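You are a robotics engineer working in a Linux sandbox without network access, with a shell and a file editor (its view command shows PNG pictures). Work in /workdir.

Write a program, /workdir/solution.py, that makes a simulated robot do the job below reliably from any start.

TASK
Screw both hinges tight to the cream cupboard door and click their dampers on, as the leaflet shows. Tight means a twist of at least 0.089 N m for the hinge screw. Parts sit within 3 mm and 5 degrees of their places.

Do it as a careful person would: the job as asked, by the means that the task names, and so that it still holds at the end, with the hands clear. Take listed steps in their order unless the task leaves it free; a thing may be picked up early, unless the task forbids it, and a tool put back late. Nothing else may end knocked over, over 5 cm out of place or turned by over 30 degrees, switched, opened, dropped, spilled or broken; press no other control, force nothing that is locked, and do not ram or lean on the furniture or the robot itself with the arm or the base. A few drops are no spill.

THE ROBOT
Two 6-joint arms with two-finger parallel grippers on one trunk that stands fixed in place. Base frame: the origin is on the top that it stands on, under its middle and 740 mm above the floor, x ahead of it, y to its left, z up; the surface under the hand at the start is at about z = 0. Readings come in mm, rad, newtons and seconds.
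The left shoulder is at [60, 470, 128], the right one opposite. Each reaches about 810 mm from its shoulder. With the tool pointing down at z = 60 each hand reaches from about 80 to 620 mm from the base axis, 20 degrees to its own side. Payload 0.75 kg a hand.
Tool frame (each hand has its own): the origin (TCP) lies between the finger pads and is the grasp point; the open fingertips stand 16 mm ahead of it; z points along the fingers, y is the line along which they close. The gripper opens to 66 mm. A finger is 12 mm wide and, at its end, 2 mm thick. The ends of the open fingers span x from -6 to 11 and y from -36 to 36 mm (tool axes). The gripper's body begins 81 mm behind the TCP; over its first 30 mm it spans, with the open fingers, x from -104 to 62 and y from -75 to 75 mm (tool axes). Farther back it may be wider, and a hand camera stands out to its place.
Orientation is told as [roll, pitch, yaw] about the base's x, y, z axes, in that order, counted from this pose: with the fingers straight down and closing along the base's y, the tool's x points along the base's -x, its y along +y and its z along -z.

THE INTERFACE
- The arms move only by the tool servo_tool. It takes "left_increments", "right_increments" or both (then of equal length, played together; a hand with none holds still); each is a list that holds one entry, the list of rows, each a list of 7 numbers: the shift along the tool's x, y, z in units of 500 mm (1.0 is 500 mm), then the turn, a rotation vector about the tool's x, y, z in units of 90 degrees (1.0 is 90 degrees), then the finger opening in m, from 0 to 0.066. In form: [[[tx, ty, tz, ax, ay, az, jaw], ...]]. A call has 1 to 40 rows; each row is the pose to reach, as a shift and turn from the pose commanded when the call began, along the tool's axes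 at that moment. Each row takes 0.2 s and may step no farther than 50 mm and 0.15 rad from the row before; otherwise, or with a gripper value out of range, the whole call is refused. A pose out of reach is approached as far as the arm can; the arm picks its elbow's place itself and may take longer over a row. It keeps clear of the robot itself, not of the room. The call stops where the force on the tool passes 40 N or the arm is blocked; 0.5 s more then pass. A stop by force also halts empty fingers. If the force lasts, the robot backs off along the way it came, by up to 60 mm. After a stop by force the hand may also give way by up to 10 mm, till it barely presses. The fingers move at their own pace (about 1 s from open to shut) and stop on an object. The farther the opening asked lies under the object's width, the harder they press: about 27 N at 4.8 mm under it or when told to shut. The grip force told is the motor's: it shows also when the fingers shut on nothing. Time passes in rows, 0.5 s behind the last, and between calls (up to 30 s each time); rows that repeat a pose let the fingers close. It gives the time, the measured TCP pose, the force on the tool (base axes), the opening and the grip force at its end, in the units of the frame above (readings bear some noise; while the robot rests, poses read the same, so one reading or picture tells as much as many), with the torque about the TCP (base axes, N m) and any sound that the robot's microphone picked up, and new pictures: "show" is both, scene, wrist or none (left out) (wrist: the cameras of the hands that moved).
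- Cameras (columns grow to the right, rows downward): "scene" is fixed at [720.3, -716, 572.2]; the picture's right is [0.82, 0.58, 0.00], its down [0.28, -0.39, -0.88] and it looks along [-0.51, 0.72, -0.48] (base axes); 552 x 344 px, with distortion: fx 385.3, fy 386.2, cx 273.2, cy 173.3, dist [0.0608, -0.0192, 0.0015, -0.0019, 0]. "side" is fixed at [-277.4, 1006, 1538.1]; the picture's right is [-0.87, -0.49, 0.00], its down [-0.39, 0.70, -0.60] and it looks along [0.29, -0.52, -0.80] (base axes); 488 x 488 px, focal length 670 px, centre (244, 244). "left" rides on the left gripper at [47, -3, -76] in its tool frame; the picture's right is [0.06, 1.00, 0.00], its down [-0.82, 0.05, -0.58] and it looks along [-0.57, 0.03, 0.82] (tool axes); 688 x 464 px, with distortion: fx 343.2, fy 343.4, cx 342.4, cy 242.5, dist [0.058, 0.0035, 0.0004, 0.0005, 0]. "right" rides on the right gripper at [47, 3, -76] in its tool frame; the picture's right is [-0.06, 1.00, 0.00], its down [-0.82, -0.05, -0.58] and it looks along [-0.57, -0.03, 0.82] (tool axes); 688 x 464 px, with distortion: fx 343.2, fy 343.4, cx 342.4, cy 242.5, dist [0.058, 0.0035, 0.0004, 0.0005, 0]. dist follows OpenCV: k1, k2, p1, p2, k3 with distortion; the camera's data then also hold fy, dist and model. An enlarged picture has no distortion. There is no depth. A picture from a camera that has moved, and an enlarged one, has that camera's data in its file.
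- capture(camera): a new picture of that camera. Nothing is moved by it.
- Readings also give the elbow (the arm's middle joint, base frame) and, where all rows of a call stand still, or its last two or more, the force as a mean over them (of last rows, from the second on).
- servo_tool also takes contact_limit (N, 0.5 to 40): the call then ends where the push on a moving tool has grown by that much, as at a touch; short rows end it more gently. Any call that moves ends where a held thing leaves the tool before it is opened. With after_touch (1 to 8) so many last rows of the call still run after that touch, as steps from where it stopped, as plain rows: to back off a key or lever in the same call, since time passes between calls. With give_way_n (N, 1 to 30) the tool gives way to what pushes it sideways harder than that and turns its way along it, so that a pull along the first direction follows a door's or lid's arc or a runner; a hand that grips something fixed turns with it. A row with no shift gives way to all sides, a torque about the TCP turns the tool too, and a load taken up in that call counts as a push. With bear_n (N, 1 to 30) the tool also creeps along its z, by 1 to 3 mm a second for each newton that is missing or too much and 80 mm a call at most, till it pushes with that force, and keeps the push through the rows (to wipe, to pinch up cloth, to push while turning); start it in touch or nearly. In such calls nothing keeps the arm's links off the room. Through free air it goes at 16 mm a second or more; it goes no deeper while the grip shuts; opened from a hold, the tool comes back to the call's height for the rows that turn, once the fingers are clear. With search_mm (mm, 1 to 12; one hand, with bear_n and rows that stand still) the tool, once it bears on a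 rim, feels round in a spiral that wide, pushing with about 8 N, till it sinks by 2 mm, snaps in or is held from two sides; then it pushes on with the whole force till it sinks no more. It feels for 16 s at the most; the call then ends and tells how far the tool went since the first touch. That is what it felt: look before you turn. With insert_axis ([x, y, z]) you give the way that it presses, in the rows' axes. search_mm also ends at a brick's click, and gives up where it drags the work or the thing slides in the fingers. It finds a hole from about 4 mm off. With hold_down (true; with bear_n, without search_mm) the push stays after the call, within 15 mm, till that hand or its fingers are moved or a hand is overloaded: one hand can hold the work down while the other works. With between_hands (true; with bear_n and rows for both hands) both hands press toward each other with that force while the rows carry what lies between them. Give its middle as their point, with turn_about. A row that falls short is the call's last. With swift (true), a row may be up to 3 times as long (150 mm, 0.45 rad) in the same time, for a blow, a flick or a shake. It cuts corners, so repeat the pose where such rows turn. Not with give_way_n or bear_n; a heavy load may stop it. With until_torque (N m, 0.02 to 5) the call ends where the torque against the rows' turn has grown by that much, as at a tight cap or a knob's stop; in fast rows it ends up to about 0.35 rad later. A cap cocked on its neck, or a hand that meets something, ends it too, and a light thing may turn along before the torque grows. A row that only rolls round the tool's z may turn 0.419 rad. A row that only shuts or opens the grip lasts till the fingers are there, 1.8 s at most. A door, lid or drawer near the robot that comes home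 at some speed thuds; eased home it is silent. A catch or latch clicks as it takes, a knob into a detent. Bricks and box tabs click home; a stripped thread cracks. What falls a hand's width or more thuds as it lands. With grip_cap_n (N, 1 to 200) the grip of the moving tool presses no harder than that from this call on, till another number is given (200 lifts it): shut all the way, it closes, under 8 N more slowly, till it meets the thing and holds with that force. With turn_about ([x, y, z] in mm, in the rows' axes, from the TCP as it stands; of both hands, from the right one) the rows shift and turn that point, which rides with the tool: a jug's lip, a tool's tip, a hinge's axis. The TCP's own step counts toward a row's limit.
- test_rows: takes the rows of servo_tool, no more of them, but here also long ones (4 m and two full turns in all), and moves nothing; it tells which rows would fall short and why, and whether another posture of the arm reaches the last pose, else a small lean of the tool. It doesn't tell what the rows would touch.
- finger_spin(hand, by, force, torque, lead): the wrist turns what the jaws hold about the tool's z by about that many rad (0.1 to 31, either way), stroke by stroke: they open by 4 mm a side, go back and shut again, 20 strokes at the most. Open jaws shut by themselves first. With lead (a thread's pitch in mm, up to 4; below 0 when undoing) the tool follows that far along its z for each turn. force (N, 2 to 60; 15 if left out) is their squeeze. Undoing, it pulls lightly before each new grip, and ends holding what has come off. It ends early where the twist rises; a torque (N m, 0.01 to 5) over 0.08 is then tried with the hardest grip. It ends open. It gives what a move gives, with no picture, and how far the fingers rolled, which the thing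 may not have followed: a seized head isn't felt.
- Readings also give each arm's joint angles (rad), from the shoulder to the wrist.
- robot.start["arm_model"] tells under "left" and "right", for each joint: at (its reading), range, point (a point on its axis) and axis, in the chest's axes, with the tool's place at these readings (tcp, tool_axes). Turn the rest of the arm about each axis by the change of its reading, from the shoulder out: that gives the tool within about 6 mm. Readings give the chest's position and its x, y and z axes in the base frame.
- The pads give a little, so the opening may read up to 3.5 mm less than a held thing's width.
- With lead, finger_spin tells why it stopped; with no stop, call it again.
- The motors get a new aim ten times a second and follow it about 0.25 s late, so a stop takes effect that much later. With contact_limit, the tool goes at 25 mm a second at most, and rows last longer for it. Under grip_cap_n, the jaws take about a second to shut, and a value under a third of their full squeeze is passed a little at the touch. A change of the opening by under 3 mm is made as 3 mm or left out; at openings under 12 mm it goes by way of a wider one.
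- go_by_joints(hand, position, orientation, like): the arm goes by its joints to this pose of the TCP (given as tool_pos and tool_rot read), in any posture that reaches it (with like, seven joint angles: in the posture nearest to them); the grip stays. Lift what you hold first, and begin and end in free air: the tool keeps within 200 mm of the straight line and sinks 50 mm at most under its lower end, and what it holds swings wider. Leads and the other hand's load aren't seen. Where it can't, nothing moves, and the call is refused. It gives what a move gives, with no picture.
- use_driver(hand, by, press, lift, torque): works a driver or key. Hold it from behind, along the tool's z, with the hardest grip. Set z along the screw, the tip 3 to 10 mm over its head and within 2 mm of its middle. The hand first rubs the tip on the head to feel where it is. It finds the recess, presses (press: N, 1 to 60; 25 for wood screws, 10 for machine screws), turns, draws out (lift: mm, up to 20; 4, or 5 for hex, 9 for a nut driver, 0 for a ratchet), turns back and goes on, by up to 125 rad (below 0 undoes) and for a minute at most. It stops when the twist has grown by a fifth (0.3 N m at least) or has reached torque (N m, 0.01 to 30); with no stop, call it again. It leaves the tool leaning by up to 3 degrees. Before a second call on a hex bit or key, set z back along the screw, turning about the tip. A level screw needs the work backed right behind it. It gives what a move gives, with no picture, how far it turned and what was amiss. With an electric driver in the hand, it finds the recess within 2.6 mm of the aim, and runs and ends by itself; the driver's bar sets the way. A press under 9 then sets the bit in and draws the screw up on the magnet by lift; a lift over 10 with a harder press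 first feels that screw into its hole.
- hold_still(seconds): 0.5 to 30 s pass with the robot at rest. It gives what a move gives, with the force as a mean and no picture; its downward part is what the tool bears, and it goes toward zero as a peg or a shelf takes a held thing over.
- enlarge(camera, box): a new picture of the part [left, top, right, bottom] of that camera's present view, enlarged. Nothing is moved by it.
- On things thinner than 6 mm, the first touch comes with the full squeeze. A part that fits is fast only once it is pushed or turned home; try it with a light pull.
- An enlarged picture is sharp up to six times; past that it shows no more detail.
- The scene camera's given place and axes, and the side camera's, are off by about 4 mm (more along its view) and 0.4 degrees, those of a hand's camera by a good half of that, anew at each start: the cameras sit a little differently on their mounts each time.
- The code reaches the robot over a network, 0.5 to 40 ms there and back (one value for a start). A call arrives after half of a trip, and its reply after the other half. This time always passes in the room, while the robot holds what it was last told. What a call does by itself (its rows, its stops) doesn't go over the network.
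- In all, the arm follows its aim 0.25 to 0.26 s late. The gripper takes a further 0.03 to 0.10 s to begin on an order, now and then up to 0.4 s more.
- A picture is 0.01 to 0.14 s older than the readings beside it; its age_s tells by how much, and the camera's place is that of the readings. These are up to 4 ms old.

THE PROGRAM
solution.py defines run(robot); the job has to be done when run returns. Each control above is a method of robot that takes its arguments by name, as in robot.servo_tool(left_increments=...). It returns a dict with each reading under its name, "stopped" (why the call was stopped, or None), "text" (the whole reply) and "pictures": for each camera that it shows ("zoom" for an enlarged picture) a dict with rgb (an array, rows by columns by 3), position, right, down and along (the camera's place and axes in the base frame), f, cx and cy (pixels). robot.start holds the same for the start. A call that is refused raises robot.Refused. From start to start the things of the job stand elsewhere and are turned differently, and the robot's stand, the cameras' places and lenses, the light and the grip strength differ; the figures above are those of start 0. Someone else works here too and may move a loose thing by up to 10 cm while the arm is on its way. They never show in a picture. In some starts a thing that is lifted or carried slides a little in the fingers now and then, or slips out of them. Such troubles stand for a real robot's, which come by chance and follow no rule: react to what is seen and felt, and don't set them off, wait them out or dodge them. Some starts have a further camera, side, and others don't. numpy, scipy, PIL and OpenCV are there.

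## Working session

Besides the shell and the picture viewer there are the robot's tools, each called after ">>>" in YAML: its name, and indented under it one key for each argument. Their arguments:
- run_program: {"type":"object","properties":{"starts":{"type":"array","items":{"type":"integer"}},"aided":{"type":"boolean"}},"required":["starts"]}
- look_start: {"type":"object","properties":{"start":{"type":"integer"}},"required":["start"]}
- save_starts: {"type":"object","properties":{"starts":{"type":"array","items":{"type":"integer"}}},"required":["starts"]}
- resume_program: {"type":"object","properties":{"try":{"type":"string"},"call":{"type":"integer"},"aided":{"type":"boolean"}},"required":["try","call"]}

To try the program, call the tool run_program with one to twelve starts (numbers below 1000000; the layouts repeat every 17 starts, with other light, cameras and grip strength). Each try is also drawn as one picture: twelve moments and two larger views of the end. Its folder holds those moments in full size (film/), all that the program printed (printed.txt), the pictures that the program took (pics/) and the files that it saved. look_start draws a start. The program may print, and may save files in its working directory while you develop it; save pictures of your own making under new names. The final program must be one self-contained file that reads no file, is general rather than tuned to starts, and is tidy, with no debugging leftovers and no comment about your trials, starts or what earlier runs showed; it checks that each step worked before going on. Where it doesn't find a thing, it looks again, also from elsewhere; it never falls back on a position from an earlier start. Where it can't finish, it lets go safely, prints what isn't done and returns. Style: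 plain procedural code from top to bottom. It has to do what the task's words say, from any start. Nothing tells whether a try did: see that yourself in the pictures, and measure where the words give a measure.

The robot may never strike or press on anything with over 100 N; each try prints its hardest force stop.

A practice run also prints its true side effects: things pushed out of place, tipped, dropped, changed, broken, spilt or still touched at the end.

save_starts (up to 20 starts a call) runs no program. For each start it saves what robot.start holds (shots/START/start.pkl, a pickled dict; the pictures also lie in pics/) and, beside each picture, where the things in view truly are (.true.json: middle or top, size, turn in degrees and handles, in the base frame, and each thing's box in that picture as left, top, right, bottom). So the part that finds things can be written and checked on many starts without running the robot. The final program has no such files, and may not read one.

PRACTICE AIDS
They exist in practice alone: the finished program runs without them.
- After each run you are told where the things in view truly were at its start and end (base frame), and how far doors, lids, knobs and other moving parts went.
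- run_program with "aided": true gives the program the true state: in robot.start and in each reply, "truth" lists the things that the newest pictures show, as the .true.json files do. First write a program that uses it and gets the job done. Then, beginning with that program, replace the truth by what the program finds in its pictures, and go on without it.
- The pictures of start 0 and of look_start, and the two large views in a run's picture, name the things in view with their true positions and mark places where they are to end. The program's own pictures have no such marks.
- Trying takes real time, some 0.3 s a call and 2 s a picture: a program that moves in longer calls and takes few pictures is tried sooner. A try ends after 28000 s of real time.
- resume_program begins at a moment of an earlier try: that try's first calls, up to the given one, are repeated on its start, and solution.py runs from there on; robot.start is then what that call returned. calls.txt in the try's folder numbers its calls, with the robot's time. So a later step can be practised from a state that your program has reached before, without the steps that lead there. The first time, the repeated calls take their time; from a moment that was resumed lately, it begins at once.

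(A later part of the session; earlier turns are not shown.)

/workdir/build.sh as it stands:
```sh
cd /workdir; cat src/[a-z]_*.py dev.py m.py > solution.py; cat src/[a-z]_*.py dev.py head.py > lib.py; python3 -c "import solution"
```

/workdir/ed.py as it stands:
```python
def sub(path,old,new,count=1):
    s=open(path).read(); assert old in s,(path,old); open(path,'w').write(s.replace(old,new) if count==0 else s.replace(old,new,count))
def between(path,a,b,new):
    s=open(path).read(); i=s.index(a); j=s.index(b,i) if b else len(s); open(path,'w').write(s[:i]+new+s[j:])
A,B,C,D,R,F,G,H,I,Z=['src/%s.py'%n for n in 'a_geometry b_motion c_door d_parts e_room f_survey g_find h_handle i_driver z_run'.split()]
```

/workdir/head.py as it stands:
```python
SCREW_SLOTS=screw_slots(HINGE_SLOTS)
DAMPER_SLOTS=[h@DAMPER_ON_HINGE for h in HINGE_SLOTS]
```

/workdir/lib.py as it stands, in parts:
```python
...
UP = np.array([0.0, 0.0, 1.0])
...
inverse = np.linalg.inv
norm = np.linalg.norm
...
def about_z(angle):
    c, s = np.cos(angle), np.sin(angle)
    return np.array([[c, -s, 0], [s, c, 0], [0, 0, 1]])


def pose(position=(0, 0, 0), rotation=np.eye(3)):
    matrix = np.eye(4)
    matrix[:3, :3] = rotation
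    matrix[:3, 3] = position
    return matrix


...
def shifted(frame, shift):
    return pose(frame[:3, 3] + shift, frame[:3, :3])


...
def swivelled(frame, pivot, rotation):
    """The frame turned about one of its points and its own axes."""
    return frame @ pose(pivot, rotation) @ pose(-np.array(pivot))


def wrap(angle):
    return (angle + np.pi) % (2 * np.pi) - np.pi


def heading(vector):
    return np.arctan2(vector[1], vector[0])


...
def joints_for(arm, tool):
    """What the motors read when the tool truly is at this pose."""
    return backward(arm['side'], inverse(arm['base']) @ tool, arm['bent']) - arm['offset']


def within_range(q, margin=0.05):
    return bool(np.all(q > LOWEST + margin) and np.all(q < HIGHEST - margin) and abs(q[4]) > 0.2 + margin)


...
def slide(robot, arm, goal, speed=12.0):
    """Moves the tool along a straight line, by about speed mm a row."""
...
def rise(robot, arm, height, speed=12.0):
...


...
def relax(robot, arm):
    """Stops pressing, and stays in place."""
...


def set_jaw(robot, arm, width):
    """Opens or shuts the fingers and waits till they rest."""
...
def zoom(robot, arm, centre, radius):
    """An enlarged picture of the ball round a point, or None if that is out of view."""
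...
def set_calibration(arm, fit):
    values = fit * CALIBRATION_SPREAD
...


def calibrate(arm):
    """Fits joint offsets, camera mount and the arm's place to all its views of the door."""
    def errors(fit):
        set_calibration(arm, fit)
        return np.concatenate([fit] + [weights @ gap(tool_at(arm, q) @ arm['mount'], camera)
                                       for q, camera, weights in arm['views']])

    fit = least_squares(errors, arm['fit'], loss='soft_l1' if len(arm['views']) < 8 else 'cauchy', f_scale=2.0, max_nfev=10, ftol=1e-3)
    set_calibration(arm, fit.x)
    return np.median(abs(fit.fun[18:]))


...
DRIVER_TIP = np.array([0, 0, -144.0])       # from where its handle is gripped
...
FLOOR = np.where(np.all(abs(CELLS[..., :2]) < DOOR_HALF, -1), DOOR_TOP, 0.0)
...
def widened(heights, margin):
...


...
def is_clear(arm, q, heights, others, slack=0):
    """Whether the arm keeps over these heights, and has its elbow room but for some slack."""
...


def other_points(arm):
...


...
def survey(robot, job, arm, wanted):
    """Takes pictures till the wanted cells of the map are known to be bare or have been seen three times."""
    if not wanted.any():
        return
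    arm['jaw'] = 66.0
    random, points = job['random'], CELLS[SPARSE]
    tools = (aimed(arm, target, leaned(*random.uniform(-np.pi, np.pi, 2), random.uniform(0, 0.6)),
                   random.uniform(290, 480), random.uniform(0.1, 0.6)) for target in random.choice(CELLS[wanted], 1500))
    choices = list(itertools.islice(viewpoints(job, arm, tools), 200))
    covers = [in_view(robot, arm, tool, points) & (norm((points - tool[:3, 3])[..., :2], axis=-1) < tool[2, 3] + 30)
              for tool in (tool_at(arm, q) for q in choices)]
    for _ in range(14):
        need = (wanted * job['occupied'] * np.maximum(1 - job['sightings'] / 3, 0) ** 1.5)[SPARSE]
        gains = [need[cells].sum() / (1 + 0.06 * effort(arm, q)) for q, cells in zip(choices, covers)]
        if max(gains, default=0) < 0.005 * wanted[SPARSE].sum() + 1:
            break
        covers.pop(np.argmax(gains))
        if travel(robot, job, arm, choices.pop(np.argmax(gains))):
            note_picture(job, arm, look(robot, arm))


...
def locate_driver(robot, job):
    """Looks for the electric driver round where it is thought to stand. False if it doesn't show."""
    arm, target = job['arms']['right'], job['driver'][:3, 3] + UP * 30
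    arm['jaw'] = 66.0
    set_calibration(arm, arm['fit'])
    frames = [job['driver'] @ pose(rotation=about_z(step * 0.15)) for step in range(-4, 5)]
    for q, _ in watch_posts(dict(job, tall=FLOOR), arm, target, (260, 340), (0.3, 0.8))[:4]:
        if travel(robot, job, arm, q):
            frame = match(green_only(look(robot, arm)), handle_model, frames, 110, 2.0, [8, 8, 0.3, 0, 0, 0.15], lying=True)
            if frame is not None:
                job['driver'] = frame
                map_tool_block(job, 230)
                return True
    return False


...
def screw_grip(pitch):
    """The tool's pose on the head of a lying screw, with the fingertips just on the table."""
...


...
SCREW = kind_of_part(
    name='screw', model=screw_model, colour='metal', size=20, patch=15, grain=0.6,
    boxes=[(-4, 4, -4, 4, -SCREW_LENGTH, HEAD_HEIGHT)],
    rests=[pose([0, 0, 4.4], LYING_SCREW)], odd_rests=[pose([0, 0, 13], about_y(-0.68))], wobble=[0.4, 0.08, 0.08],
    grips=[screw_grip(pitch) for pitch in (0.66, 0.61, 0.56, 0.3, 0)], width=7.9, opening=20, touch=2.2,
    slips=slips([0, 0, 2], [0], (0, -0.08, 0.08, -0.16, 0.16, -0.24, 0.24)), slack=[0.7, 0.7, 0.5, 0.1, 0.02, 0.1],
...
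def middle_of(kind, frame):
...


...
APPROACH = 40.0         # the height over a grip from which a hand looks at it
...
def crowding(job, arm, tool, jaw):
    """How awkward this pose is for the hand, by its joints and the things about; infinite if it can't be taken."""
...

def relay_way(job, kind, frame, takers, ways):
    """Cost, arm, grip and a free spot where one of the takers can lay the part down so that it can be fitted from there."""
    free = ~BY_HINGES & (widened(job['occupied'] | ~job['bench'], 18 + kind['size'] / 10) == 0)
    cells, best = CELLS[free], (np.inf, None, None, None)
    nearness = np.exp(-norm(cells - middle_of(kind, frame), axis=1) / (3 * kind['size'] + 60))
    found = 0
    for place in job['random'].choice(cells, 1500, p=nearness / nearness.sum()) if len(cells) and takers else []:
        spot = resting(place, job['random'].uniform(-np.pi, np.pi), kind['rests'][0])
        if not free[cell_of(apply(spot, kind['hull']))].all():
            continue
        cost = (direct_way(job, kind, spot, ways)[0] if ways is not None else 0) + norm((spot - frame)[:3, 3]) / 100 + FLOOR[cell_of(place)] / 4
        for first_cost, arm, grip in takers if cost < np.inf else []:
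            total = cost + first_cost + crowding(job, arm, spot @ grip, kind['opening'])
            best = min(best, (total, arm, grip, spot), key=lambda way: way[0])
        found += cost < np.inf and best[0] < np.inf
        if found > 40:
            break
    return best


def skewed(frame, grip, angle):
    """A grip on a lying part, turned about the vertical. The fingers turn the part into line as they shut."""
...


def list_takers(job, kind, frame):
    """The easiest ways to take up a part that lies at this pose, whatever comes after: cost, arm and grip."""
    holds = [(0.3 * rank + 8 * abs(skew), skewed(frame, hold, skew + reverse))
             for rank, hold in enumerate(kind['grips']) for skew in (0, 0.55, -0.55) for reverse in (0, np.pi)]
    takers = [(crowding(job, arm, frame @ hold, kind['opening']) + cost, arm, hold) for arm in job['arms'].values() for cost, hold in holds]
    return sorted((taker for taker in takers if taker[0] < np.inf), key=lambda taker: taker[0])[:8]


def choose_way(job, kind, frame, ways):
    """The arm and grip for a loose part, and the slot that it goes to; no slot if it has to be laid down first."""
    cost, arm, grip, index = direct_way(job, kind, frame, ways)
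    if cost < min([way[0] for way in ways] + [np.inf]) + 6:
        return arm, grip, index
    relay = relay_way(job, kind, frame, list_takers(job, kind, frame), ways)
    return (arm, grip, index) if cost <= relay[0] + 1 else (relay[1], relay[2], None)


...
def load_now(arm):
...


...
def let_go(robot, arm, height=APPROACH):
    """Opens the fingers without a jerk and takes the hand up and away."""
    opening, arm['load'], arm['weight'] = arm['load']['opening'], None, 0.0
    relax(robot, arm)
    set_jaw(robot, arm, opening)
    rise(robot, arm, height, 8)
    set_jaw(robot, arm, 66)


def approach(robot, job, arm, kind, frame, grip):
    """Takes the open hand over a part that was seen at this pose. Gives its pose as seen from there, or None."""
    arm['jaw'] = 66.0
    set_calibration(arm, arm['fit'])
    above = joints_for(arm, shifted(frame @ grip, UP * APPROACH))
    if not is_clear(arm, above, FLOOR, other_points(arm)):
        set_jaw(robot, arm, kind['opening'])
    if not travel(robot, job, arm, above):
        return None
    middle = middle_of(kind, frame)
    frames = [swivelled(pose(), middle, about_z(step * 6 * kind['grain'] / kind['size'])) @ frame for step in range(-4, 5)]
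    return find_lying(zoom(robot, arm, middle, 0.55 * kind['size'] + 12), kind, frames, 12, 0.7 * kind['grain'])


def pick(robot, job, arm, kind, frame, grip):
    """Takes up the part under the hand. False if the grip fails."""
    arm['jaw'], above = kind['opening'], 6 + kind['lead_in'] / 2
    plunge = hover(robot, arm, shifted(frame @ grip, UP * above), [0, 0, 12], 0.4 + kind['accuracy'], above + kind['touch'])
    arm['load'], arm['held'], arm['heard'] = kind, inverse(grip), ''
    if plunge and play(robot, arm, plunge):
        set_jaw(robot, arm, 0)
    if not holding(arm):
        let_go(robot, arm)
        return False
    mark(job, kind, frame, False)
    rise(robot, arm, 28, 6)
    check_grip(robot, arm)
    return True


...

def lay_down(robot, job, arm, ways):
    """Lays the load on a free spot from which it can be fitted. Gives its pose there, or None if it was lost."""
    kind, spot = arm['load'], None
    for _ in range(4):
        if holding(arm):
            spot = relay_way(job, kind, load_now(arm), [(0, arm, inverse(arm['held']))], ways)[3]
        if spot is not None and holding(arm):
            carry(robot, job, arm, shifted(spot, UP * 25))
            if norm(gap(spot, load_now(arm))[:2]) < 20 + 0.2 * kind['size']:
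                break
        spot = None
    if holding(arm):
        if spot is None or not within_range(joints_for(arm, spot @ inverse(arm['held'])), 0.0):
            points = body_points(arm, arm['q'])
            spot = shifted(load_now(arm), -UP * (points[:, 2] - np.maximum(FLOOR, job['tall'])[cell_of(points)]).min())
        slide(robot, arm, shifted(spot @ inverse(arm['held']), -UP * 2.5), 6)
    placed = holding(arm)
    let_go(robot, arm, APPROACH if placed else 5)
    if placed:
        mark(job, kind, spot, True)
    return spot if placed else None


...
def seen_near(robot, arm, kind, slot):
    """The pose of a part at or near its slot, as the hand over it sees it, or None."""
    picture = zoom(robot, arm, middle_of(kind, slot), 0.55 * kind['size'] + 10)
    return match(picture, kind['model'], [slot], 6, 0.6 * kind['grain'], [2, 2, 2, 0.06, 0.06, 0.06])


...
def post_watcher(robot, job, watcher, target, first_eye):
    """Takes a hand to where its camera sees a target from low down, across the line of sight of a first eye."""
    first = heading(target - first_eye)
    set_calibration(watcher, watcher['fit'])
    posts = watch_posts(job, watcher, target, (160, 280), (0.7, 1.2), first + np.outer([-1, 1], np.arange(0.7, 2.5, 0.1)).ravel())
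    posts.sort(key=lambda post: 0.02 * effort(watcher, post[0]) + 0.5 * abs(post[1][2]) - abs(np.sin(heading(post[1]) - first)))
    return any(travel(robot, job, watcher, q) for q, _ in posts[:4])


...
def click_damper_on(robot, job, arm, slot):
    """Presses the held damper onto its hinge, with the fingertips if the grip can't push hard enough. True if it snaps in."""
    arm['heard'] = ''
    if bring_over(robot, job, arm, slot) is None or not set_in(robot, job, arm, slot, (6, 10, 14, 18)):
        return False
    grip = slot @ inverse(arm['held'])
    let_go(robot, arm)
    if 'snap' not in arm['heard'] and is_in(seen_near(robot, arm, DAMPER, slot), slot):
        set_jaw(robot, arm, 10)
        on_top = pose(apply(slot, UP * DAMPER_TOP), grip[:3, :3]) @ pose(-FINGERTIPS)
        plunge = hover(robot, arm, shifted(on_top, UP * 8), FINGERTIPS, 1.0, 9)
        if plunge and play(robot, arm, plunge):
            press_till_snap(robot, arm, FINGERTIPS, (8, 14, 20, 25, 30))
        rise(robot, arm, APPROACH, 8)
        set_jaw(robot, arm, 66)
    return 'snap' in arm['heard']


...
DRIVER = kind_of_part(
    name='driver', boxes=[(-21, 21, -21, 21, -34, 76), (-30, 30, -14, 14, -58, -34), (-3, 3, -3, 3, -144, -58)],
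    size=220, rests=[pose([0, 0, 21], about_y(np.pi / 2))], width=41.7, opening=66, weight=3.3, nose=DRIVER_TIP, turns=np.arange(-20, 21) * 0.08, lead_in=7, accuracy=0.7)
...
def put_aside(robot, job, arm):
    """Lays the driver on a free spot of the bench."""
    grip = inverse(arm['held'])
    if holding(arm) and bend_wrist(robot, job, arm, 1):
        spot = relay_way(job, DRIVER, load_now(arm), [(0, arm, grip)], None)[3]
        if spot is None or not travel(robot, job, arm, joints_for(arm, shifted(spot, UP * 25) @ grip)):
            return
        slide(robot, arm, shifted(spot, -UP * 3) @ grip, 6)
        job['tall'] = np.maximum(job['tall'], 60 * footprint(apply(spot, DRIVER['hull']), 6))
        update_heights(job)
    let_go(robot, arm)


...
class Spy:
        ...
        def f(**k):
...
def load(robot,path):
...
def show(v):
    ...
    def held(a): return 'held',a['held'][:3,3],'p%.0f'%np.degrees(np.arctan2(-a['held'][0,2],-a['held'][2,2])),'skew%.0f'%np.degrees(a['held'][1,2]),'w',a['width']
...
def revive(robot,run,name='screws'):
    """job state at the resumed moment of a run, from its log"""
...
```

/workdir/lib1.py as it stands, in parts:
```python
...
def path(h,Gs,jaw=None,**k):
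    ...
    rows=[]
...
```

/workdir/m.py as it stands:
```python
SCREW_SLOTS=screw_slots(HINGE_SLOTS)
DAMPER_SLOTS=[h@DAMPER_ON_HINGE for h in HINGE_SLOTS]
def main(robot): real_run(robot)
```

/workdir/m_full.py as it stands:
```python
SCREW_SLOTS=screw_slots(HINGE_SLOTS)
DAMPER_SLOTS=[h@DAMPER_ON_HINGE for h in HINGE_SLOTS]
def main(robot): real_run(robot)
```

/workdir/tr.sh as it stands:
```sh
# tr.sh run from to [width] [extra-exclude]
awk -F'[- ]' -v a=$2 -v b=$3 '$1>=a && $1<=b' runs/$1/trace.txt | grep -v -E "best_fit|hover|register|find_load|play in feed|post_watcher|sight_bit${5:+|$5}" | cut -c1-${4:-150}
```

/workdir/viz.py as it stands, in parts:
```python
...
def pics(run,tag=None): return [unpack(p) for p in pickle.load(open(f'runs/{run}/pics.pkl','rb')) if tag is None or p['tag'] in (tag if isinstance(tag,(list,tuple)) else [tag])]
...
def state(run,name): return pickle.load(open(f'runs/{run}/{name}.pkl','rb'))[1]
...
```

```bash
cd /workdir && X="play in|sight_screw|relay_way|hint"; sh tr.sh 058_start230 180 584 110 "$X|push_screw_in r True|push_screw_in l True"; echo; sh tr.sh 058_start229 340 400 150 "$X"; echo; grep -h FAILED runs/058_start2{24,34}/trace.txt | cut -c1-100;  sh tr.sh 058_start236 383 518 110 "$X" | grep -E "drive_screw|draw_out|return"
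```

```text
184-184 choose_way r 0
186-194 pick r screw True [ -86.72 -446.58    5.79] w 7.80
194-216 start_screw r True [-94.5 -76.   30.6] 
219-219 choose_way r 0
222-229 pick r screw False [-292.57 -154.81    5.34] w 65.80
231-235 survey_again 
237-237 choose_way r None
240-247 pick r screw True [-295.82  -88.49    4.82] w 7.80
247-255 lay_down <[-357.  -180.     4.4] z[0.47 0.87 0.16]>
255-255 choose_way r 0
258-264 pick r screw True [-356.25 -177.82    3.83] w 7.80
266-303 push_screw_in r False [ -94.5 -124.    30.6] 
307-348 push_screw_in r False [ -94.5 -124.    30.6] 
264-349 start_screw r False [ -94.5 -124.    30.6] 
349-354 lay_down <[ -89.1 -119.3   36.1] z[0.05 0.02 1.  ]>
354-354 choose_way r 0
356-362 pick r screw True [ -90.41 -116.72   36.53] w 7.80
365-385 push_screw_in r False [ -94.5 -124.    30.6] 
389-417 push_screw_in r False [ -94.5 -124.    30.6] 
421-429 push_screw_in r False [ -94.5 -124.    30.6] 
362-429 start_screw r False [ -94.5 -124.    30.6] 
429-437 lay_down <[-243.   -42.     4.4] z[-0.53  0.83  0.16]>
437-437 choose_way r 0
439-447 pick r screw True [-245.09  -41.51    4.23] w 7.70
447-470 start_screw r True [ -94.5 -124.    30.6] 
473-473 choose_way r None
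475-482 pick r screw True [-232.03 -145.36    5.15] w 7.80
482-489 lay_down <[-291.  -138.     4.4] z[0.12 0.98 0.16]>
489-489 choose_way r 0
491-497 pick r screw True [-290.75 -139.33    4.82] w 7.80
499-500 push_screw_in r False [-94.5 124.   30.6] 
497-534 start_screw r True [-94.5 124.   30.6] 
537-537 choose_way r None
539-546 pick r screw True [-121.99 -306.21    4.97] w 7.80
546-555 lay_down <[ -75.  -360.     4.4] z[-0.72 -0.67  0.16]>
555-555 choose_way r 0
557-565 pick r screw True [ -75.27 -359.8     4.75] w 7.80
565-584 start_screw r True [-94.5  76.   30.6] 
180-584 install screw left 0 t 1228.90
584-598 take_driver True

344-349 lay_down <[-203.2 -403.2    6.9] z[0.39 0.91 0.17]>
349-349 choose_way r None
352-353 play STOP r None (right hand out of reach, approached as far as the arm can) [-204.84 -399.99   23.96] 20.00
352-357 pick r screw False [-204.96 -402.84    6.29] w 65.50
360-360 choose_way r None
362-369 pick r screw True [-205.2  -402.72    4.56] w 7.80
369-377 lay_down <[-117.  -390.     4.4] z[ 0.17 -0.97  0.16]>
377-377 choose_way r 0
379-386 pick r screw True [-116.27 -390.2     4.53] w 7.80
389-425 push_screw_in r True [-94.5 124.   30.6] 
386-430 start_screw r True [-94.5 124.   30.6] 

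403-404 travel FAILED r [ 0.58 -0.17  2.4  -0.12  0.61 -2.88] stopped in row 36 (right hand): the fo
541-541 travel FAILED l [-0.84  0.88  0.84 -0.66  1.1   1.88] None
540-540 travel FAILED l [-1.43  0.6   1.39  1.04  0.81 -1.55] None
420-424 draw_out [-0.38  0.93 21.48] (0.60 1.30 -10.90)
399-424 drive_screw True
444-448 draw_out [ 2.5  -1.05 21.2 ] (0.00 0.40 -12.50)
424-448 drive_screw True
471-475 draw_out [ 0.53 -1.21 19.28] (-1.10 0.80 -10.60)
448-475 drive_screw True
495-499 draw_out [ 0.28 -1.37 19.86] (0.10 0.70 -11.70)
475-499 drive_screw True
499-518 return_driver True
```

```bash
cd /workdir && sh tr.sh 058_start221 189 326 150 "relay_way|hint" | sed -e 's/sight_screw//; s/play in push_screw_in/PUSH/; s/  */ /g' | cut -c1-125; echo; sh tr.sh 058_start230 262 365 170 "hint" | sed -e 's/sight_screw//; s/play in push_screw_in/PUSH/; s/  */ /g' | cut -c1-125
```

```text
191-192 push_screw_in r False [-94.5 -76. 30.6] 
203-205 r blind None held [-1.46 -0.24 14.64] p55 skew-7 w 7.80 tip [ 1.2 -1.2 7.3] axis [0.02 0.01 1. ]
210-212 r blind r held [-1.46 -0.24 14.64] p55 skew-7 w 7.70 tip [0.13 0.09 3.81] axis [-0. 0. 1.]
215-217 r blind r held [-1.46 -0.24 14.64] p55 skew-7 w 7.70 tip [-0.37 -0.11 3.77] axis [-0. 0. 1.]
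223-225 r blind r held [-1.46 -0.24 14.64] p55 skew-7 w 7.70 tip [-0.14 0.35 4.51] axis [0. 0. 1.]
194-226 push_screw_in r False [-94.5 -76. 30.6] 
238-240 r blind None held [ 2.9 0.24 14.45] p56 skew-5 w 7.80 tip [-2.44 0.5 6.07] axis [ 0.01 -0. 1. ]
248-250 r blind None held [ 2.95 0.24 14.54] p56 skew-4 w 7.80 tip [-0.49 1.02 4.8 ] axis [-0. 0. 1.]
255-257 r blind None held [ 3.07 0.25 14.63] p56 skew-4 w 7.80 tip [-0.19 -0.01 4.49] axis [ 0. -0. 1.]
258 PUSH nose [-94.11 -76.34 18.58] tips [-91.85 -77.98 35.39] F (-0.50 3.30 7.40) 
229-262 push_screw_in r False [-94.5 -76. 30.6] 
189-262 start_screw r False [-94.5 -76. 30.6] 
262-270 lay_down <[-234. -111. 4.4] z[-0.46 0.87 0.16]>
270-270 choose_way r 0
277 play in pick nose [-227.8 -123.23 1.77] tips [-235.43 -109.79 2.34] F (0.30 8.10 8.30) 
273-281 pick r screw True [-235.34 -109.9 5.39] w 7.80
290-292 r blind None held [ 2.15 0.01 13.98] p45 skew7 w 7.70 tip [0.2 0.73 3.69] axis [ 0.04 -0.02 1. ]
300-302 r blind None held [ 1.91 0.06 14.17] p46 skew6 w 7.70 tip [ 0.51 -0.76 3.62] axis [ 0.01 -0.01 1. ]
310-312 r blind None held [ 2.15 0.05 14.22] p45 skew5 w 7.70 tip [1.14 0.19 3.92] axis [-0.02 -0.01 1. ]
316-318 r blind None held [ 2.06 0.13 13.82] p45 skew5 w 7.80 tip [-0.09 -0.02 4.22] axis [-0. -0. 1.]
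319 PUSH nose [-94.49 -75.4 16.44] tips [-91.8 -76.71 31.36] F (-3.10 -0.80 6.90) 
321 PUSH nose [-94.99 -75.44 16.21] tips [-91.79 -76.71 31.4 ] F (-1.70 -1.40 7.20) 
284-321 push_screw_in r True [-94.5 -76. 30.6] 
281-326 start_screw r True [-94.5 -76. 30.6] 

271-273 r blind None held [ 2.54 0.02 14.37] p48 skew11 w 7.80 tip [-0.69 -1.23 4.54] axis [ 0.04 -0.02 1. ]
277-279 r blind None held [ 2.75 0.01 14.69] p48 skew11 w 7.80 tip [-0.05 0.32 4.41] axis [-0. -0. 1.]
280 PUSH nose [ -92.53 -123.45 18.66] tips [ -90.14 -124.55 34.83] F (-2.20 0.60 10.10) 
290-292 r blind None held [ 3.03 0.05 14.28] p51 skew9 w 7.80 tip [-1.23 0.55 4.27] axis [ 0.04 -0.02 1. ]
296-298 r blind None held [ 2.66 0.13 14.13] p51 skew9 w 7.80 tip [0.07 0.07 5.12] axis [-0.01 -0.01 1. ]
299 PUSH nose [ -92.98 -123.1 19. ] tips [ -90.13 -123.94 34.87] F (-1.90 1.70 7.50) 
266-303 push_screw_in r False [ -94.5 -124. 30.6] 
316-318 r blind None held [ 2.88 0.17 14.16] p52 skew7 w 7.70 tip [-0.3 0.62 5.11] axis [ 0.04 -0. 1. ]
320-322 r blind None held [ 2.57 0.21 14.17] p54 skew6 w 7.70 tip [-0.36 0.23 4.4 ] axis [0.04 0.01 1. ]
323 PUSH nose [ -91.79 -124.4 19.17] tips [ -88.49 -123.75 35.1 ] F (-1.10 -1.50 8.40) 
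330-332 r blind None held [ 2.67 0.22 13.93] p59 skew4 w 7.80 tip [-0.99 0.17 4.87] axis [0.01 0. 1. ]
336-338 r blind None held [ 2.63 0.26 14.06] p61 skew4 w 7.80 tip [-0.46 -0.57 4.14] axis [0.03 0.01 1. ]
341-343 r blind None held [ 2.78 0.29 14.09] p61 skew4 w 7.80 tip [0.15 0. 3.81] axis [-0. 0. 1.]
344 PUSH nose [ -93. -123.38 18.79] tips [ -90.35 -122.31 35.31] F (-2.30 -0.30 8.40) 
307-348 push_screw_in r False [ -94.5 -124. 30.6] 
264-349 start_screw r False [ -94.5 -124. 30.6] 
349-349 relay_way inf None None
349-349 relay_way inf None None
349-349 relay_way inf None None
349-349 relay_way inf None None
349-354 lay_down <[ -89.1 -119.3 36.1] z[0.05 0.02 1. ]>
354-354 choose_way r 0
358 play in pick nose [ -89.7 -118.15 18.89] tips [ -87.52 -119.13 34.17] F (0.80 2.10 3.30) 
356-362 pick r screw True [ -90.41 -116.72 36.53] w 7.80
365-385 push_screw_in r False [ -94.5 -124. 30.6] 
362-429 start_screw r False [ -94.5 -124. 30.6] 
```

```bash
cd /workdir && cat > t8.py <<'E'
from viz import *
job=state('058_start224','hinges')
for a in job['arms'].values(): calibrate(a)
F=[f[2] for p in pickle.load(open('runs/058_start224/pics.pkl','rb')) for f in p.get('fits',[]) if f[0]=='screw_model' and f[1]>0.4 and norm(f[2][:2,3]-[-105,-252])<25 and p['n']<478]
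for fr in F:
    print(show(fr),[(round(c,1),a['side'][0]) for c,a,g in list_takers(job,SCREW,fr)])
fr=F[1]
for a in job['arms'].values():
  for rev in (0,np.pi):
    for skew in (-1.2,-0.9,-0.55,-0.3,0,0.3,0.55,0.9,1.2):
        row=[]
        for pitch in (0.66,0.56,0.45,0.3,0.15,0):
            t=fr@skewed(fr,screw_grip(pitch),skew+rev); c=crowding(job,a,t,20)
            if c==np.inf:
                q,ra=joints_for(a,t),joints_for(a,shifted(t,UP*40))
                c='rng' if not (within_range(q,.09) and within_range(ra,.06)) else 'hit'
            else: c='%.0f'%c
            row.append(c)
        if a['side']=='right' or any(r not in('rng','hit') for r in row): print(a['side'][0],round(rev),skew,' '.join(row))
E
python3 t8.py
```

```text
<[-102.7 -249.8    4.5] z[0.56 0.79 0.24]> []
<[-103.2 -249.6    4.7] z[0.57 0.8  0.18]> [(np.float64(10.1), 'r')]
<[-104.  -250.3    4.4] z[0.47 0.85 0.23]> []
<[-102.7 -249.9    4.3] z[0.56 0.79 0.25]> []
<[-104.3 -249.4    4.3] z[0.53 0.82 0.22]> [(np.float64(10.8), 'r')]
<[-102.4 -250.6    5.4] z[0.57 0.8  0.18]> [(np.float64(9.7), 'r')]
r 0 -1.2 hit hit hit hit hit hit
r 0 -0.9 hit hit hit hit hit hit
r 0 -0.55 hit hit hit hit hit hit
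r 0 -0.3 hit hit hit hit hit hit
r 0 0 hit hit hit hit hit hit
r 0 0.3 hit hit hit hit hit hit
r 0 0.55 hit hit hit hit hit hit
r 0 0.9 hit hit hit hit hit hit
r 0 1.2 hit hit hit hit hit hit
r 3 -1.2 1 0 1 3 hit hit
r 3 -0.9 2 2 1 3 5 hit
r 3 -0.55 rng rng rng 5 hit rng
r 3 -0.3 rng rng rng rng rng rng
r 3 0 hit rng rng hit hit hit
r 3 0.3 hit hit hit hit hit hit
r 3 0.55 hit hit hit hit hit hit
r 3 0.9 hit hit hit hit hit hit
r 3 1.2 hit hit hit hit hit hit
```

```bash
cd /workdir && cat > e4.py <<'E'
from ed import *
sub(C,'''def calibrate(arm):''','''def ready_to_look(arm):
    """Puts an empty hand back on its fitted calibration, with its fingers wide open from its next move on."""
    arm['jaw'] = 66.0
    set_calibration(arm, arm['fit'])


def calibrate(arm):''')
sub(F,"    arm['jaw'] = 66.0\n    random, points","    ready_to_look(arm)\n    random, points")
sub(F,"    arm['jaw'] = 66.0\n    set_calibration(arm, arm['fit'])\n","    ready_to_look(arm)\n")
sub(G,"        arm['jaw'] = 66.0\n        set_calibration(arm, arm['fit'])\n","        ready_to_look(arm)\n")
sub(H,"    arm['jaw'] = 66.0\n    set_calibration(arm, arm['fit'])\n","    ready_to_look(arm)\n")
sub(H,"is_clear(arm, above, FLOOR, other_points(arm))","is_clear(arm, above, widened(job['tall'], 6), other_points(arm))")
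sub(H,"    set_calibration(watcher, watcher['fit'])\n","    ready_to_look(watcher)\n")
sub(I,"set_calibration(watcher, watcher['fit'])\n","ready_to_look(watcher)\n",0)
sub(Z,"    set_calibration(arm, arm['fit'])\n","    ready_to_look(arm)\n")
sub(H,"    rise(robot, arm, height, 8)\n    set_jaw(robot, arm, 66)\n","    rise(robot, arm, height, 8)\n")
sub(H,"        rise(robot, arm, APPROACH, 8)\n        set_jaw(robot, arm, 66)\n","        rise(robot, arm, APPROACH, 8)\n")
sub(H,'''    picture = zoom(robot, arm, middle_of(kind, slot), 0.55 * kind['size'] + 10)''','''    set_jaw(robot, arm, 66)
    picture = zoom(robot, arm, middle_of(kind, slot), 0.55 * kind['size'] + 10)''')
# skews
sub(H,"(0.3 * rank + 8 * abs(skew), skewed","(0.3 * rank + 15 * skew ** 2, skewed")
sub(H,"for skew in (0, 0.55, -0.55) for","for skew in (0, 0.55, -0.55, 0.8, -0.8) for")
sub(H,"    arm['load'], arm['held'], arm['heard'] = kind, inverse(grip), ''\n","""    skew = wrap(2 * (heading((frame @ grip)[:3, 1]) - heading(frame[:3, 1]))) / 2
    arm['load'], arm['held'], arm['heard'] = kind, inverse(skewed(frame, grip, -skew)), ''
""")
# lay down
sub(H,"def relay_way(job, kind, frame, takers, ways):","def relay_way(job, kind, frame, takers, ways, rest):")
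sub(H,"job['random'].uniform(-np.pi, np.pi), kind['rests'][0])","job['random'].uniform(-np.pi, np.pi), rest)")
sub(H,"list_takers(job, kind, frame), ways)\n","list_takers(job, kind, frame), ways, kind['rests'][0])\n")
sub(I,"[(0, arm, grip)], None)[3]","[(0, arm, grip)], None, DRIVER['rests'][0])[3]")
sub(H,'''def lay_down(robot''','''def free_spot(job, arm, ways):
    """A pose on the bench for the load: lying so that it can be fitted from there, else lying in any way, else just as it is held."""
    kind, frame = arm['load'], load_now(arm)
    as_held = pose(-UP * (kind['hull'] @ frame[2, :3]).min(), frame[:3, :3])
    for rest, wanted in ((kind['rests'][0], ways), (kind['rests'][0], None), (as_held, None)):
        spot = relay_way(job, kind, frame, [(0, arm, inverse(arm['held']))], wanted, rest)[3]
        if spot is not None:
            return spot
    return None


def lay_down(robot''')
sub(H,"            spot = relay_way(job, kind, load_now(arm), [(0, arm, inverse(arm['held']))], ways)[3]\n","            spot = free_spot(job, arm, ways)\n")
E
python3 e4.py; grep -n "jaw'\] = \|set_jaw(" src/*.py | cut -c1-130; grep -n "play in feed" runs/058_start236/trace.txt | grep click | cut -c1-150
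cat head.py > m.py; cat >> m.py <<'E'
def main(robot):
    job=revive(robot,'058_start236'); arm=job['arms']['right']
    for a in job['arms'].values(): calibrate(a)
    def tell(tag):
        r=robot.capture(camera='left')
        print(tag,[(t['name'][-8:],{k:v for k,v in t.items() if k not in('name','box','size','handles')}) for t in r['truth'] if t['name'].endswith('shaft') or t['name']=='hinge screw' and t['centre'][2]<18],arm['reply']['right_moment'])
    tell('clicked')
    relax(robot,arm); tell('relaxed')
    slide(robot, arm, swivelled(load_now(arm), DRIVER_TIP, about_z(0.05)) @ inverse(arm['held'])); tell('turned back')
    rise(robot,arm,12,4); tell('lifted')
    rise(robot,arm,20,4); tell('clear')
E
sh build.sh
```

```text
src/b_motion.py:174:def set_jaw(robot, arm, width):
src/b_motion.py:176:    arm['jaw'] = float(width)
src/c_door.py:226:    arm['jaw'] = 66.0
src/h_handle.py:127:    set_jaw(robot, arm, opening)
src/h_handle.py:136:        set_jaw(robot, arm, kind['opening'])
src/h_handle.py:151:        set_jaw(robot, arm, 0)
src/h_handle.py:255:    set_jaw(robot, arm, 66)
src/h_handle.py:354:        set_jaw(robot, arm, 10)
src/i_driver.py:36:            set_jaw(robot, arm, 0)
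301:420   play in feed nose [-94.71 -75.66  20.55] tips [-87.33 -62.09 164.16] F (0.60 0.60 8.80) click
324:444   play in feed nose [ -93.7  -123.77   21.06] tips [ -86.08 -110.34  164.44] F (0.70 0.10 8.60) click
347:471   play in feed nose [-94.38 124.59  20.97] tips [-88.14 138.13 164.28] F (0.70 1.40 8.40) click
370:495   play in feed nose [-94.29  76.1   21.46] tips [-88.82  89.64 164.45] F (-1.70 -2.50 9.20) click
```

>>> resume_program:
  try: "058_start236"
  call: 420
  aided: true

```text
start 236: the program ran to its end; ended at 872 s after 9 calls; force stops 0; side effects: hinge tools power is still touched; picture: runs/059_start236/film.png
truly, at the start (base frame, mm): cup hinge middle [407.0, 282.0, 11.0], turned -87.0 degrees; cup hinge middle [283.0, 406.0, 15.0], turned -41.0 degrees; hinge damper middle [534.0, 288.0, 9.0], turned -148.0 degrees; hinge screw middle [319.0, -503.0, 3.0], turned -95.0 degrees; hinge screw middle [220.0, -352.0, 3.0], turned -105.0 degrees; hinge damper middle [98.0, 88.0, 9.0], turned 158.0 degrees; hinge screw middle [198.0, -255.0, 3.0], turned -162.0 degrees; hinge screw middle [283.0, -136.0, 3.0], turned -112.0 degrees; electric cross screwdriver middle [490.0, -330.0, 159.0], turned -120.0 degrees; way bar (green end pushed in: it drives in; red: o middle [486.0, -327.0, 108.0], slid to 5.0 (shut -5.0, open 5.0); cupboard door middle [430.0, -20.0, 9.0], turned -90.0 degrees; cross screwdriver middle [449.0, -403.0, 101.0], turned -120.0 degrees; electric cross screwdriver shaft middle [491.0, -330.0, 55.0], turned to 0.0 degrees (shut 0.0, open 360.0); tool block middle [470.0, -367.0, 35.0], turned -120.0 degrees; leaflet middle [701.0, 6.0, 133.0], turned -91.0 degrees
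truly, at the end (base frame, mm): cup hinge middle [295.0, -120.0, 22.0], turned -90.0 degrees; cup hinge middle [295.0, 80.0, 22.0], turned -91.0 degrees; hinge damper middle [534.0, 288.0, 9.0], turned -148.0 degrees; hinge screw middle [336.0, -144.0, 25.0], turned 71.0 degrees; hinge damper middle [98.0, 88.0, 9.0], turned 158.0 degrees; hinge screw middle [336.0, -96.0, 14.0], turned -65.0 degrees; hinge screw middle [336.0, 56.0, 25.0], turned 167.0 degrees; electric cross screwdriver middle [334.0, -92.0, 203.0], turned -32.0 degrees; way bar (green end pushed in: it drives in; red: o middle [331.0, -97.0, 153.0], slid to 5.0 (shut -5.0, open 5.0); cupboard door middle [430.0, -20.0, 9.0], turned -90.0 degrees; electric cross screwdriver shaft middle [334.0, -94.0, 100.0], turned to -2195.7 degrees (shut 0.0, open 360.0); leaflet middle [701.0, 6.0, 133.0], turned -91.0 degrees; cross screwdriver middle [449.0, -403.0, 101.0], turned -120.0 degrees; tool block middle [470.0, -367.0, 35.0], turned -120.0 degrees
truly, parts that move: way bar (green end pushed in: it drives in; red: o slides from -5 (shut) to 5 (open) mm: 5 at the start, 5 to 5 on the way, 5 at the end; electric cross screwdriver shaft turns from 0 (shut) to 360 (open) degrees: 0 at the start, -2195.7 to 0 on the way, -2195.7 at the end
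clicked [('ge screw', {'centre': [336.0, -96.0, 14.0], 'yaw': -66.0, 'tilt': 0, 'foot_top_z': [5.0, 24.0]}), ('er shaft', {'centre': [335.0, -96.0, 70.0], 'moves': 'turns', 'axis': [-0.01, 0.01, 1.0], 'pivot': [336.0, -96.0, 21.0], 'now': -2195.7, 'shut_open': [0.0, 360.0]})] [-0.07, -0.02, 0.04]
relaxed [('ge screw', {'centre': [336.0, -96.0, 14.0], 'yaw': -65.0, 'tilt': 0, 'foot_top_z': [5.0, 24.0]}), ('er shaft', {'centre': [335.0, -96.0, 70.0], 'moves': 'turns', 'axis': [-0.01, 0.01, 1.0], 'pivot': [336.0, -96.0, 21.0], 'now': -2195.7, 'shut_open': [0.0, 360.0]})] [0.04, -0.18, 0.14]
turned back [('ge screw', {'centre': [336.0, -96.0, 14.0], 'yaw': -65.0, 'tilt': 0, 'foot_top_z': [5.0, 24.0]}), ('er shaft', {'centre': [335.0, -95.0, 71.0], 'moves': 'turns', 'axis': [-0.01, 0.01, 1.0], 'pivot': [336.0, -96.0, 21.0], 'now': -2195.7, 'shut_open': [0.0, 360.0]})] [0.02, -0.13, -0.07]
lifted [('ge screw', {'centre': [336.0, -96.0, 14.0], 'yaw': -65.0, 'tilt': 0, 'foot_top_z': [5.0, 24.0]}), ('er shaft', {'centre': [335.0, -95.0, 81.0], 'moves': 'turns', 'axis': [0.0, 0.01, 1.0], 'pivot': [335.0, -95.0, 32.0], 'now': -2195.7, 'shut_open': [0.0, 360.0]})] [0.04, -0.12, -0.08]
clear [('ge screw', {'centre': [336.0, -96.0, 14.0], 'yaw': -65.0, 'tilt': 0, 'foot_top_z': [5.0, 24.0]}), ('er shaft', {'centre': [334.0, -94.0, 100.0], 'moves': 'turns', 'axis': [0.01, 0.02, 1.0], 'pivot': [333.0, -95.0, 50.0], 'now': -2195.7, 'shut_open': [0.0, 360.0]})] [0.12, -0.19, -0.04]
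```

```bash
cd /workdir && cat > t9.py <<'E'
import pickle,sys,glob,numpy as np
for run in sys.argv[1:]:
    L=pickle.load(open('runs/'+run+'/log.pkl','rb')); S={}
    print(run,'clicks',[(n,round(r['time'])) for n,nm,k,r in L if 'click' in str(r.get('heard',''))]); t=0
    for n,nm,k,r in L:
        t=r.get('time',t)
        for th in r.get('truth') or []:
            c=th['centre']
            if th['name']=='hinge screw' and 12<c[2]<16 and abs(c[0]-336)<4:
                key=[y for y in S if abs(y-c[1])<5]; key=key[0] if key else c[1]
                s=S.setdefault(key,[])
                if not s or s[-1][2]!=th['yaw']: s.append((n,round(t),th['yaw']))
    for y,s in S.items(): print('  ',y,' '.join('%d/%ds:%d'%x for x in s))
E
python3 t9.py 058_start236 058_start221 058_start227 058_start237
```

```text
058_start236 clicks [(420, 866), (444, 916), (445, 917), (471, 982), (495, 1030)]
   -96.0 419/865s:8 420/866s:-66 422/868s:-65 423/870s:-64 436/903s:-62 441/911s:-61 443/914s:-60
   -144.0 443/914s:61 444/916s:33 445/917s:32 446/918s:33 488/1019s:34 493/1027s:35
   104.0 468/978s:-166 469/979s:150 470/981s:141 471/982s:140 494/1028s:141 495/1030s:142
   56.0 493/1027s:-90 494/1028s:148 495/1030s:127
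058_start221 clicks [(659, 1405), (683, 1458), (706, 1512), (731, 1564)]
   4.0 658/1404s:-62 659/1405s:110 677/1448s:111 679/1452s:112 685/1459s:113 702/1506s:114 729/1561s:115
   -44.0 682/1456s:-39 683/1458s:143 722/1550s:144 728/1559s:145
   204.0 706/1512s:-91
   156.0 730/1562s:26 731/1564s:157 732/1565s:156 733/1566s:157
058_start227 clicks [(395, 923), (427, 1001), (456, 1067), (487, 1136)]
   -47.0 393/920s:158 394/921s:-26 395/923s:-44 417/985s:-43 423/994s:-42 425/998s:-41 426/999s:-40 449/1056s:-39 480/1125s:-38 484/1131s:-37
   -95.0 426/999s:6 427/1001s:-16 448/1055s:-15 454/1064s:-14 475/1118s:-13 482/1128s:-12 485/1133s:-11
   153.0 455/1066s:-6 456/1067s:-47 458/1069s:-46 459/1070s:-45 477/1120s:-44 483/1130s:-43 486/1134s:-42
   105.0 485/1133s:-178 486/1134s:-15 487/1136s:-50
058_start237 clicks [(528, 1185), (553, 1238), (582, 1310), (608, 1363)]
   -96.0 525/1180s:-23 526/1182s:-176 527/1184s:146 528/1185s:144 547/1229s:146 549/1232s:147 606/1360s:148
   -144.0 551/1235s:102 552/1237s:77 553/1238s:74 555/1240s:73 574/1298s:74 605/1359s:75
   104.0 579/1306s:-45 580/1308s:156 581/1309s:138 582/1310s:131
   56.0 606/1360s:-2 607/1362s:-175 608/1363s:172 609/1364s:173 611/1367s:174
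```

```bash
cd /workdir && grep -l "use_driver" runs/*/calls.txt | head; python3 - <<'E'
import pickle,glob,os
seen=0
for f in sorted(glob.glob('runs/*/log.pkl')):
    if 'use_driver' not in open(os.path.dirname(f)+'/calls.txt').read(): continue
    for n,nm,k,r in pickle.load(open(f,'rb')):
        if nm=='use_driver' and seen<6: seen+=1; print(f,k,{a:b for a,b in r.items() if a in('stopped','heard','right_moment') or 'turn' in a or 'driver' in a},r['text'][:300].replace('\n',' | '))
L=pickle.load(open('runs/058_start236/log.pkl','rb'))
for n,nm,k,r in L:
    if 408<=n<=424 or 464<=n<=475:
        print(n,r.get('time'),r.get('right_moment'),r.get('right_ft_force'),r.get('heard',''),[t['now'] for t in r.get('truth') or [] if t['name'].endswith('shaft')])
E
```

```text
408 846.1 [-0.14, 0.21, -0.01] [0.5, 1.5, 2.4]  [0.0]
409 848.6 [-0.14, 0.21, 0.06] [0.6, 2.0, 1.9]  [0.0]
410 851.1 [-0.11, 0.22, 0.06] [0.3, 0.4, 2.5]  [0.0]
411 852.7 [-0.42, 0.3, 0.1] [0.3, -1.2, 4.4]  [0.0]
412 854.2 [0.6, -0.26, 0.01] [3.2, 1.8, 3.0]  [-208.3]
413 855.7 [0.38, -0.07, -0.01] [2.1, 1.4, 7.2]  [-456.8]
414 857.2 [0.31, -0.09, 0.04] [1.6, 0.9, 7.0]  [-711.9]
415 858.8 [0.29, -0.08, -0.03] [1.5, 0.8, 7.3]  [-983.5]
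416 860.3 [0.28, -0.05, -0.01] [1.6, 0.8, 7.0]  [-1280.5]
417 861.8 [0.24, -0.09, -0.02] [1.1, 0.4, 6.9]  [-1580.0]
418 863.3 [0.29, -0.08, -0.04] [0.1, 1.5, 7.1]  [-1857.8]
419 864.8 [0.3, -0.13, 0.0] [1.6, 1.1, 7.3]  [-2121.0]
420 866.3 [-0.07, -0.02, 0.04] [0.6, 0.6, 8.8] click [-2195.7]
421 867.2 [-0.17, -0.02, -0.04] [-1.3, -0.1, -2.8]  [-2195.7]
422 868.2 [0.16, -0.2, -0.07] [-2.0, -0.6, -7.5]  [-2195.7]
423 869.7 [0.11, -0.15, -0.02] [0.6, 1.2, -13.1]  [-2195.7]
424 871.2 [0.13, -0.17, -0.05] [0.6, 1.3, -10.9]  [-2195.7]
464 971.5 [0.27, 0.0, 0.0] [0.0, 0.7, 6.7]  [-5262.7]
465 973.0 [0.4, 0.0, -0.05] [0.2, 3.5, 6.2]  [-5532.4]
466 974.5 [0.36, 0.01, -0.05] [-1.1, 1.3, 6.9]  [-5841.9]
467 976.0 [0.24, 0.03, -0.04] [-1.2, 0.6, 7.3]  [-6201.3]
468 977.5 [0.17, 0.08, -0.06] [-0.8, 0.9, 7.5]  [-6584.4]
469 979.1 [-0.3, 0.21, 0.49] [-0.3, -1.4, 9.1]  [-6669.9]
470 980.6 [-0.16, 0.16, 0.64] [-0.8, -2.0, 8.7]  [-6679.6]
471 982.1 [0.11, -0.04, 0.35] [0.7, 1.4, 8.4] click [-6680.1]
472 983.0 [0.12, -0.13, 0.1] [-0.1, 1.3, -5.2]  [-6680.1]
473 984.0 [0.15, -0.18, -0.03] [0.8, 2.7, -5.3]  [-6680.1]
474 985.5 [0.19, -0.14, -0.05] [-0.5, 0.4, -11.5]  [-6680.1]
475 987.2 [0.14, -0.16, -0.06] [-1.1, 0.8, -10.6]  [-6680.1]
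```

```bash
cd /workdir && cat > t10.py <<'E'
import pickle,glob,numpy as np
pts=[]
for run in sorted(glob.glob('runs/058_*')+glob.glob('runs/055_*')):
    L=pickle.load(open(run+'/log.pkl','rb')); rows=[]
    for n,nm,k,r in L:
        a=[t['now'] for t in r.get('truth') or [] if t['name'].endswith('shaft')]
        if nm=='servo_tool' and a: rows.append((n,a[0],r['right_moment'][2],'click' in str(r.get('heard',''))))
    for i,(n,a,m,c) in enumerate(rows):
        if c and not rows[i-1][3]:
            run_=[x for x in rows[max(i-14,0):i] if 400<x[1]-a<1800]
            if len(run_)<2: continue
            base=np.median([x[2] for x in run_])
            pts+=[(x[1]-a,x[2]-base,x[3]) for x in rows[max(i-14,0):i+1] if x[1]-a<700]
P=np.array(pts)
print('after click',np.percentile(P[P[:,2]==1,1],[10,50,90]).round(2),(P[:,2]==1).sum())
Q=P[P[:,2]==0]
for lo,hi in ((0,3),(3,8),(8,15),(15,25),(25,40),(40,60),(60,90),(90,130),(130,200),(200,400),(400,700)):
    s=Q[(Q[:,0]>=lo)&(Q[:,0]<hi),1]
    if len(s): print('%3d-%3d deg to go: n=%2d  twist over running'%(lo,hi,len(s)),np.percentile(s,[10,50,90]).round(2))
E
python3 t10.py
```

```text
after click [0.06 0.19 0.35] 90
  0-  3 deg to go: n=20  twist over running [0.26 0.42 0.67]
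  3-  8 deg to go: n=25  twist over running [0.2  0.42 0.65]
  8- 15 deg to go: n=27  twist over running [0.19 0.37 0.53]
 15- 25 deg to go: n=20  twist over running [0.16 0.24 0.38]
 25- 40 deg to go: n=23  twist over running [0.02 0.11 0.17]
 40- 60 deg to go: n= 9  twist over running [-0.04  0.03  0.07]
 60- 90 deg to go: n= 8  twist over running [-0.03 -0.01  0.01]
 90-130 deg to go: n=10  twist over running [-0.03  0.01  0.06]
130-200 deg to go: n=27  twist over running [-0.03  0.01  0.05]
200-400 deg to go: n=61  twist over running [-0.04  0.    0.05]
400-700 deg to go: n=101  twist over running [-0.03  0.    0.06]
```

```bash
cd /workdir && cp m_full.py m.py && sh build.sh && cat > lint.py <<'E'
import ast,glob,re,sys,builtins
src=''.join(open(f).read() for f in sorted(glob.glob('src/[a-z]_*.py')))
tree=ast.parse(src)
loads=[n.id for n in ast.walk(tree) if isinstance(n,ast.Name) and isinstance(n.ctx,ast.Load)]
top=[n.name for n in tree.body if isinstance(n,ast.FunctionDef)]+[t.id for n in tree.body if isinstance(n,ast.Assign) for t in n.targets if isinstance(t,ast.Name)]+[(a.asname or a.name) for n in tree.body if isinstance(n,(ast.Import,ast.ImportFrom)) for a in n.names]
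print('unused top',[t for t in top if t not in loads]); print('twice',{t for t in top if top.count(t)>1})
for f in tree.body:
    if isinstance(f,ast.FunctionDef):
        st={n.id for n in ast.walk(f) if isinstance(n,ast.Name) and isinstance(n.ctx,ast.Store)}|{a.arg for n in ast.walk(f) if isinstance(n,(ast.FunctionDef,ast.Lambda)) for a in n.args.args}|{n.name for n in ast.walk(f) if isinstance(n,ast.FunctionDef) and n is not f}
        ld={n.id for n in ast.walk(f) if isinstance(n,ast.Name) and isinstance(n.ctx,ast.Load)}
        if st-ld-{'_'}: print('unused in',f.name,st-ld-{'_'})
        if ld-st-set(top)-set(dir(builtins)): print('UNDEFINED in',f.name,ld-st-set(top)-set(dir(builtins)))
        sh=st&set(top)&{n.func.id for n in ast.walk(f) if isinstance(n,ast.Call) and isinstance(n.func,ast.Name)}
        if sh: print('shadow-call',f.name,sh)
W=int(sys.argv[1]); c=0
for f in sorted(glob.glob('src/[a-z]_*.py')):
    for i,l in enumerate(open(f),1):
        if len(l.rstrip('\n'))>W:
            c+=1
            if len(sys.argv)>2: print(f[4],i,len(l)-1)
print('long',c)
E
python3 lint.py 120; python3 lint.py 130 | tail -1
```

```text
unused top ['run']
twice set()
unused in screw_hole_model {'eye'}
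unused in block_hole_model {'eye'}
UNDEFINED in probes {'radii'}
UNDEFINED in kind_of_part {'traits'}
long 64
long 17
```

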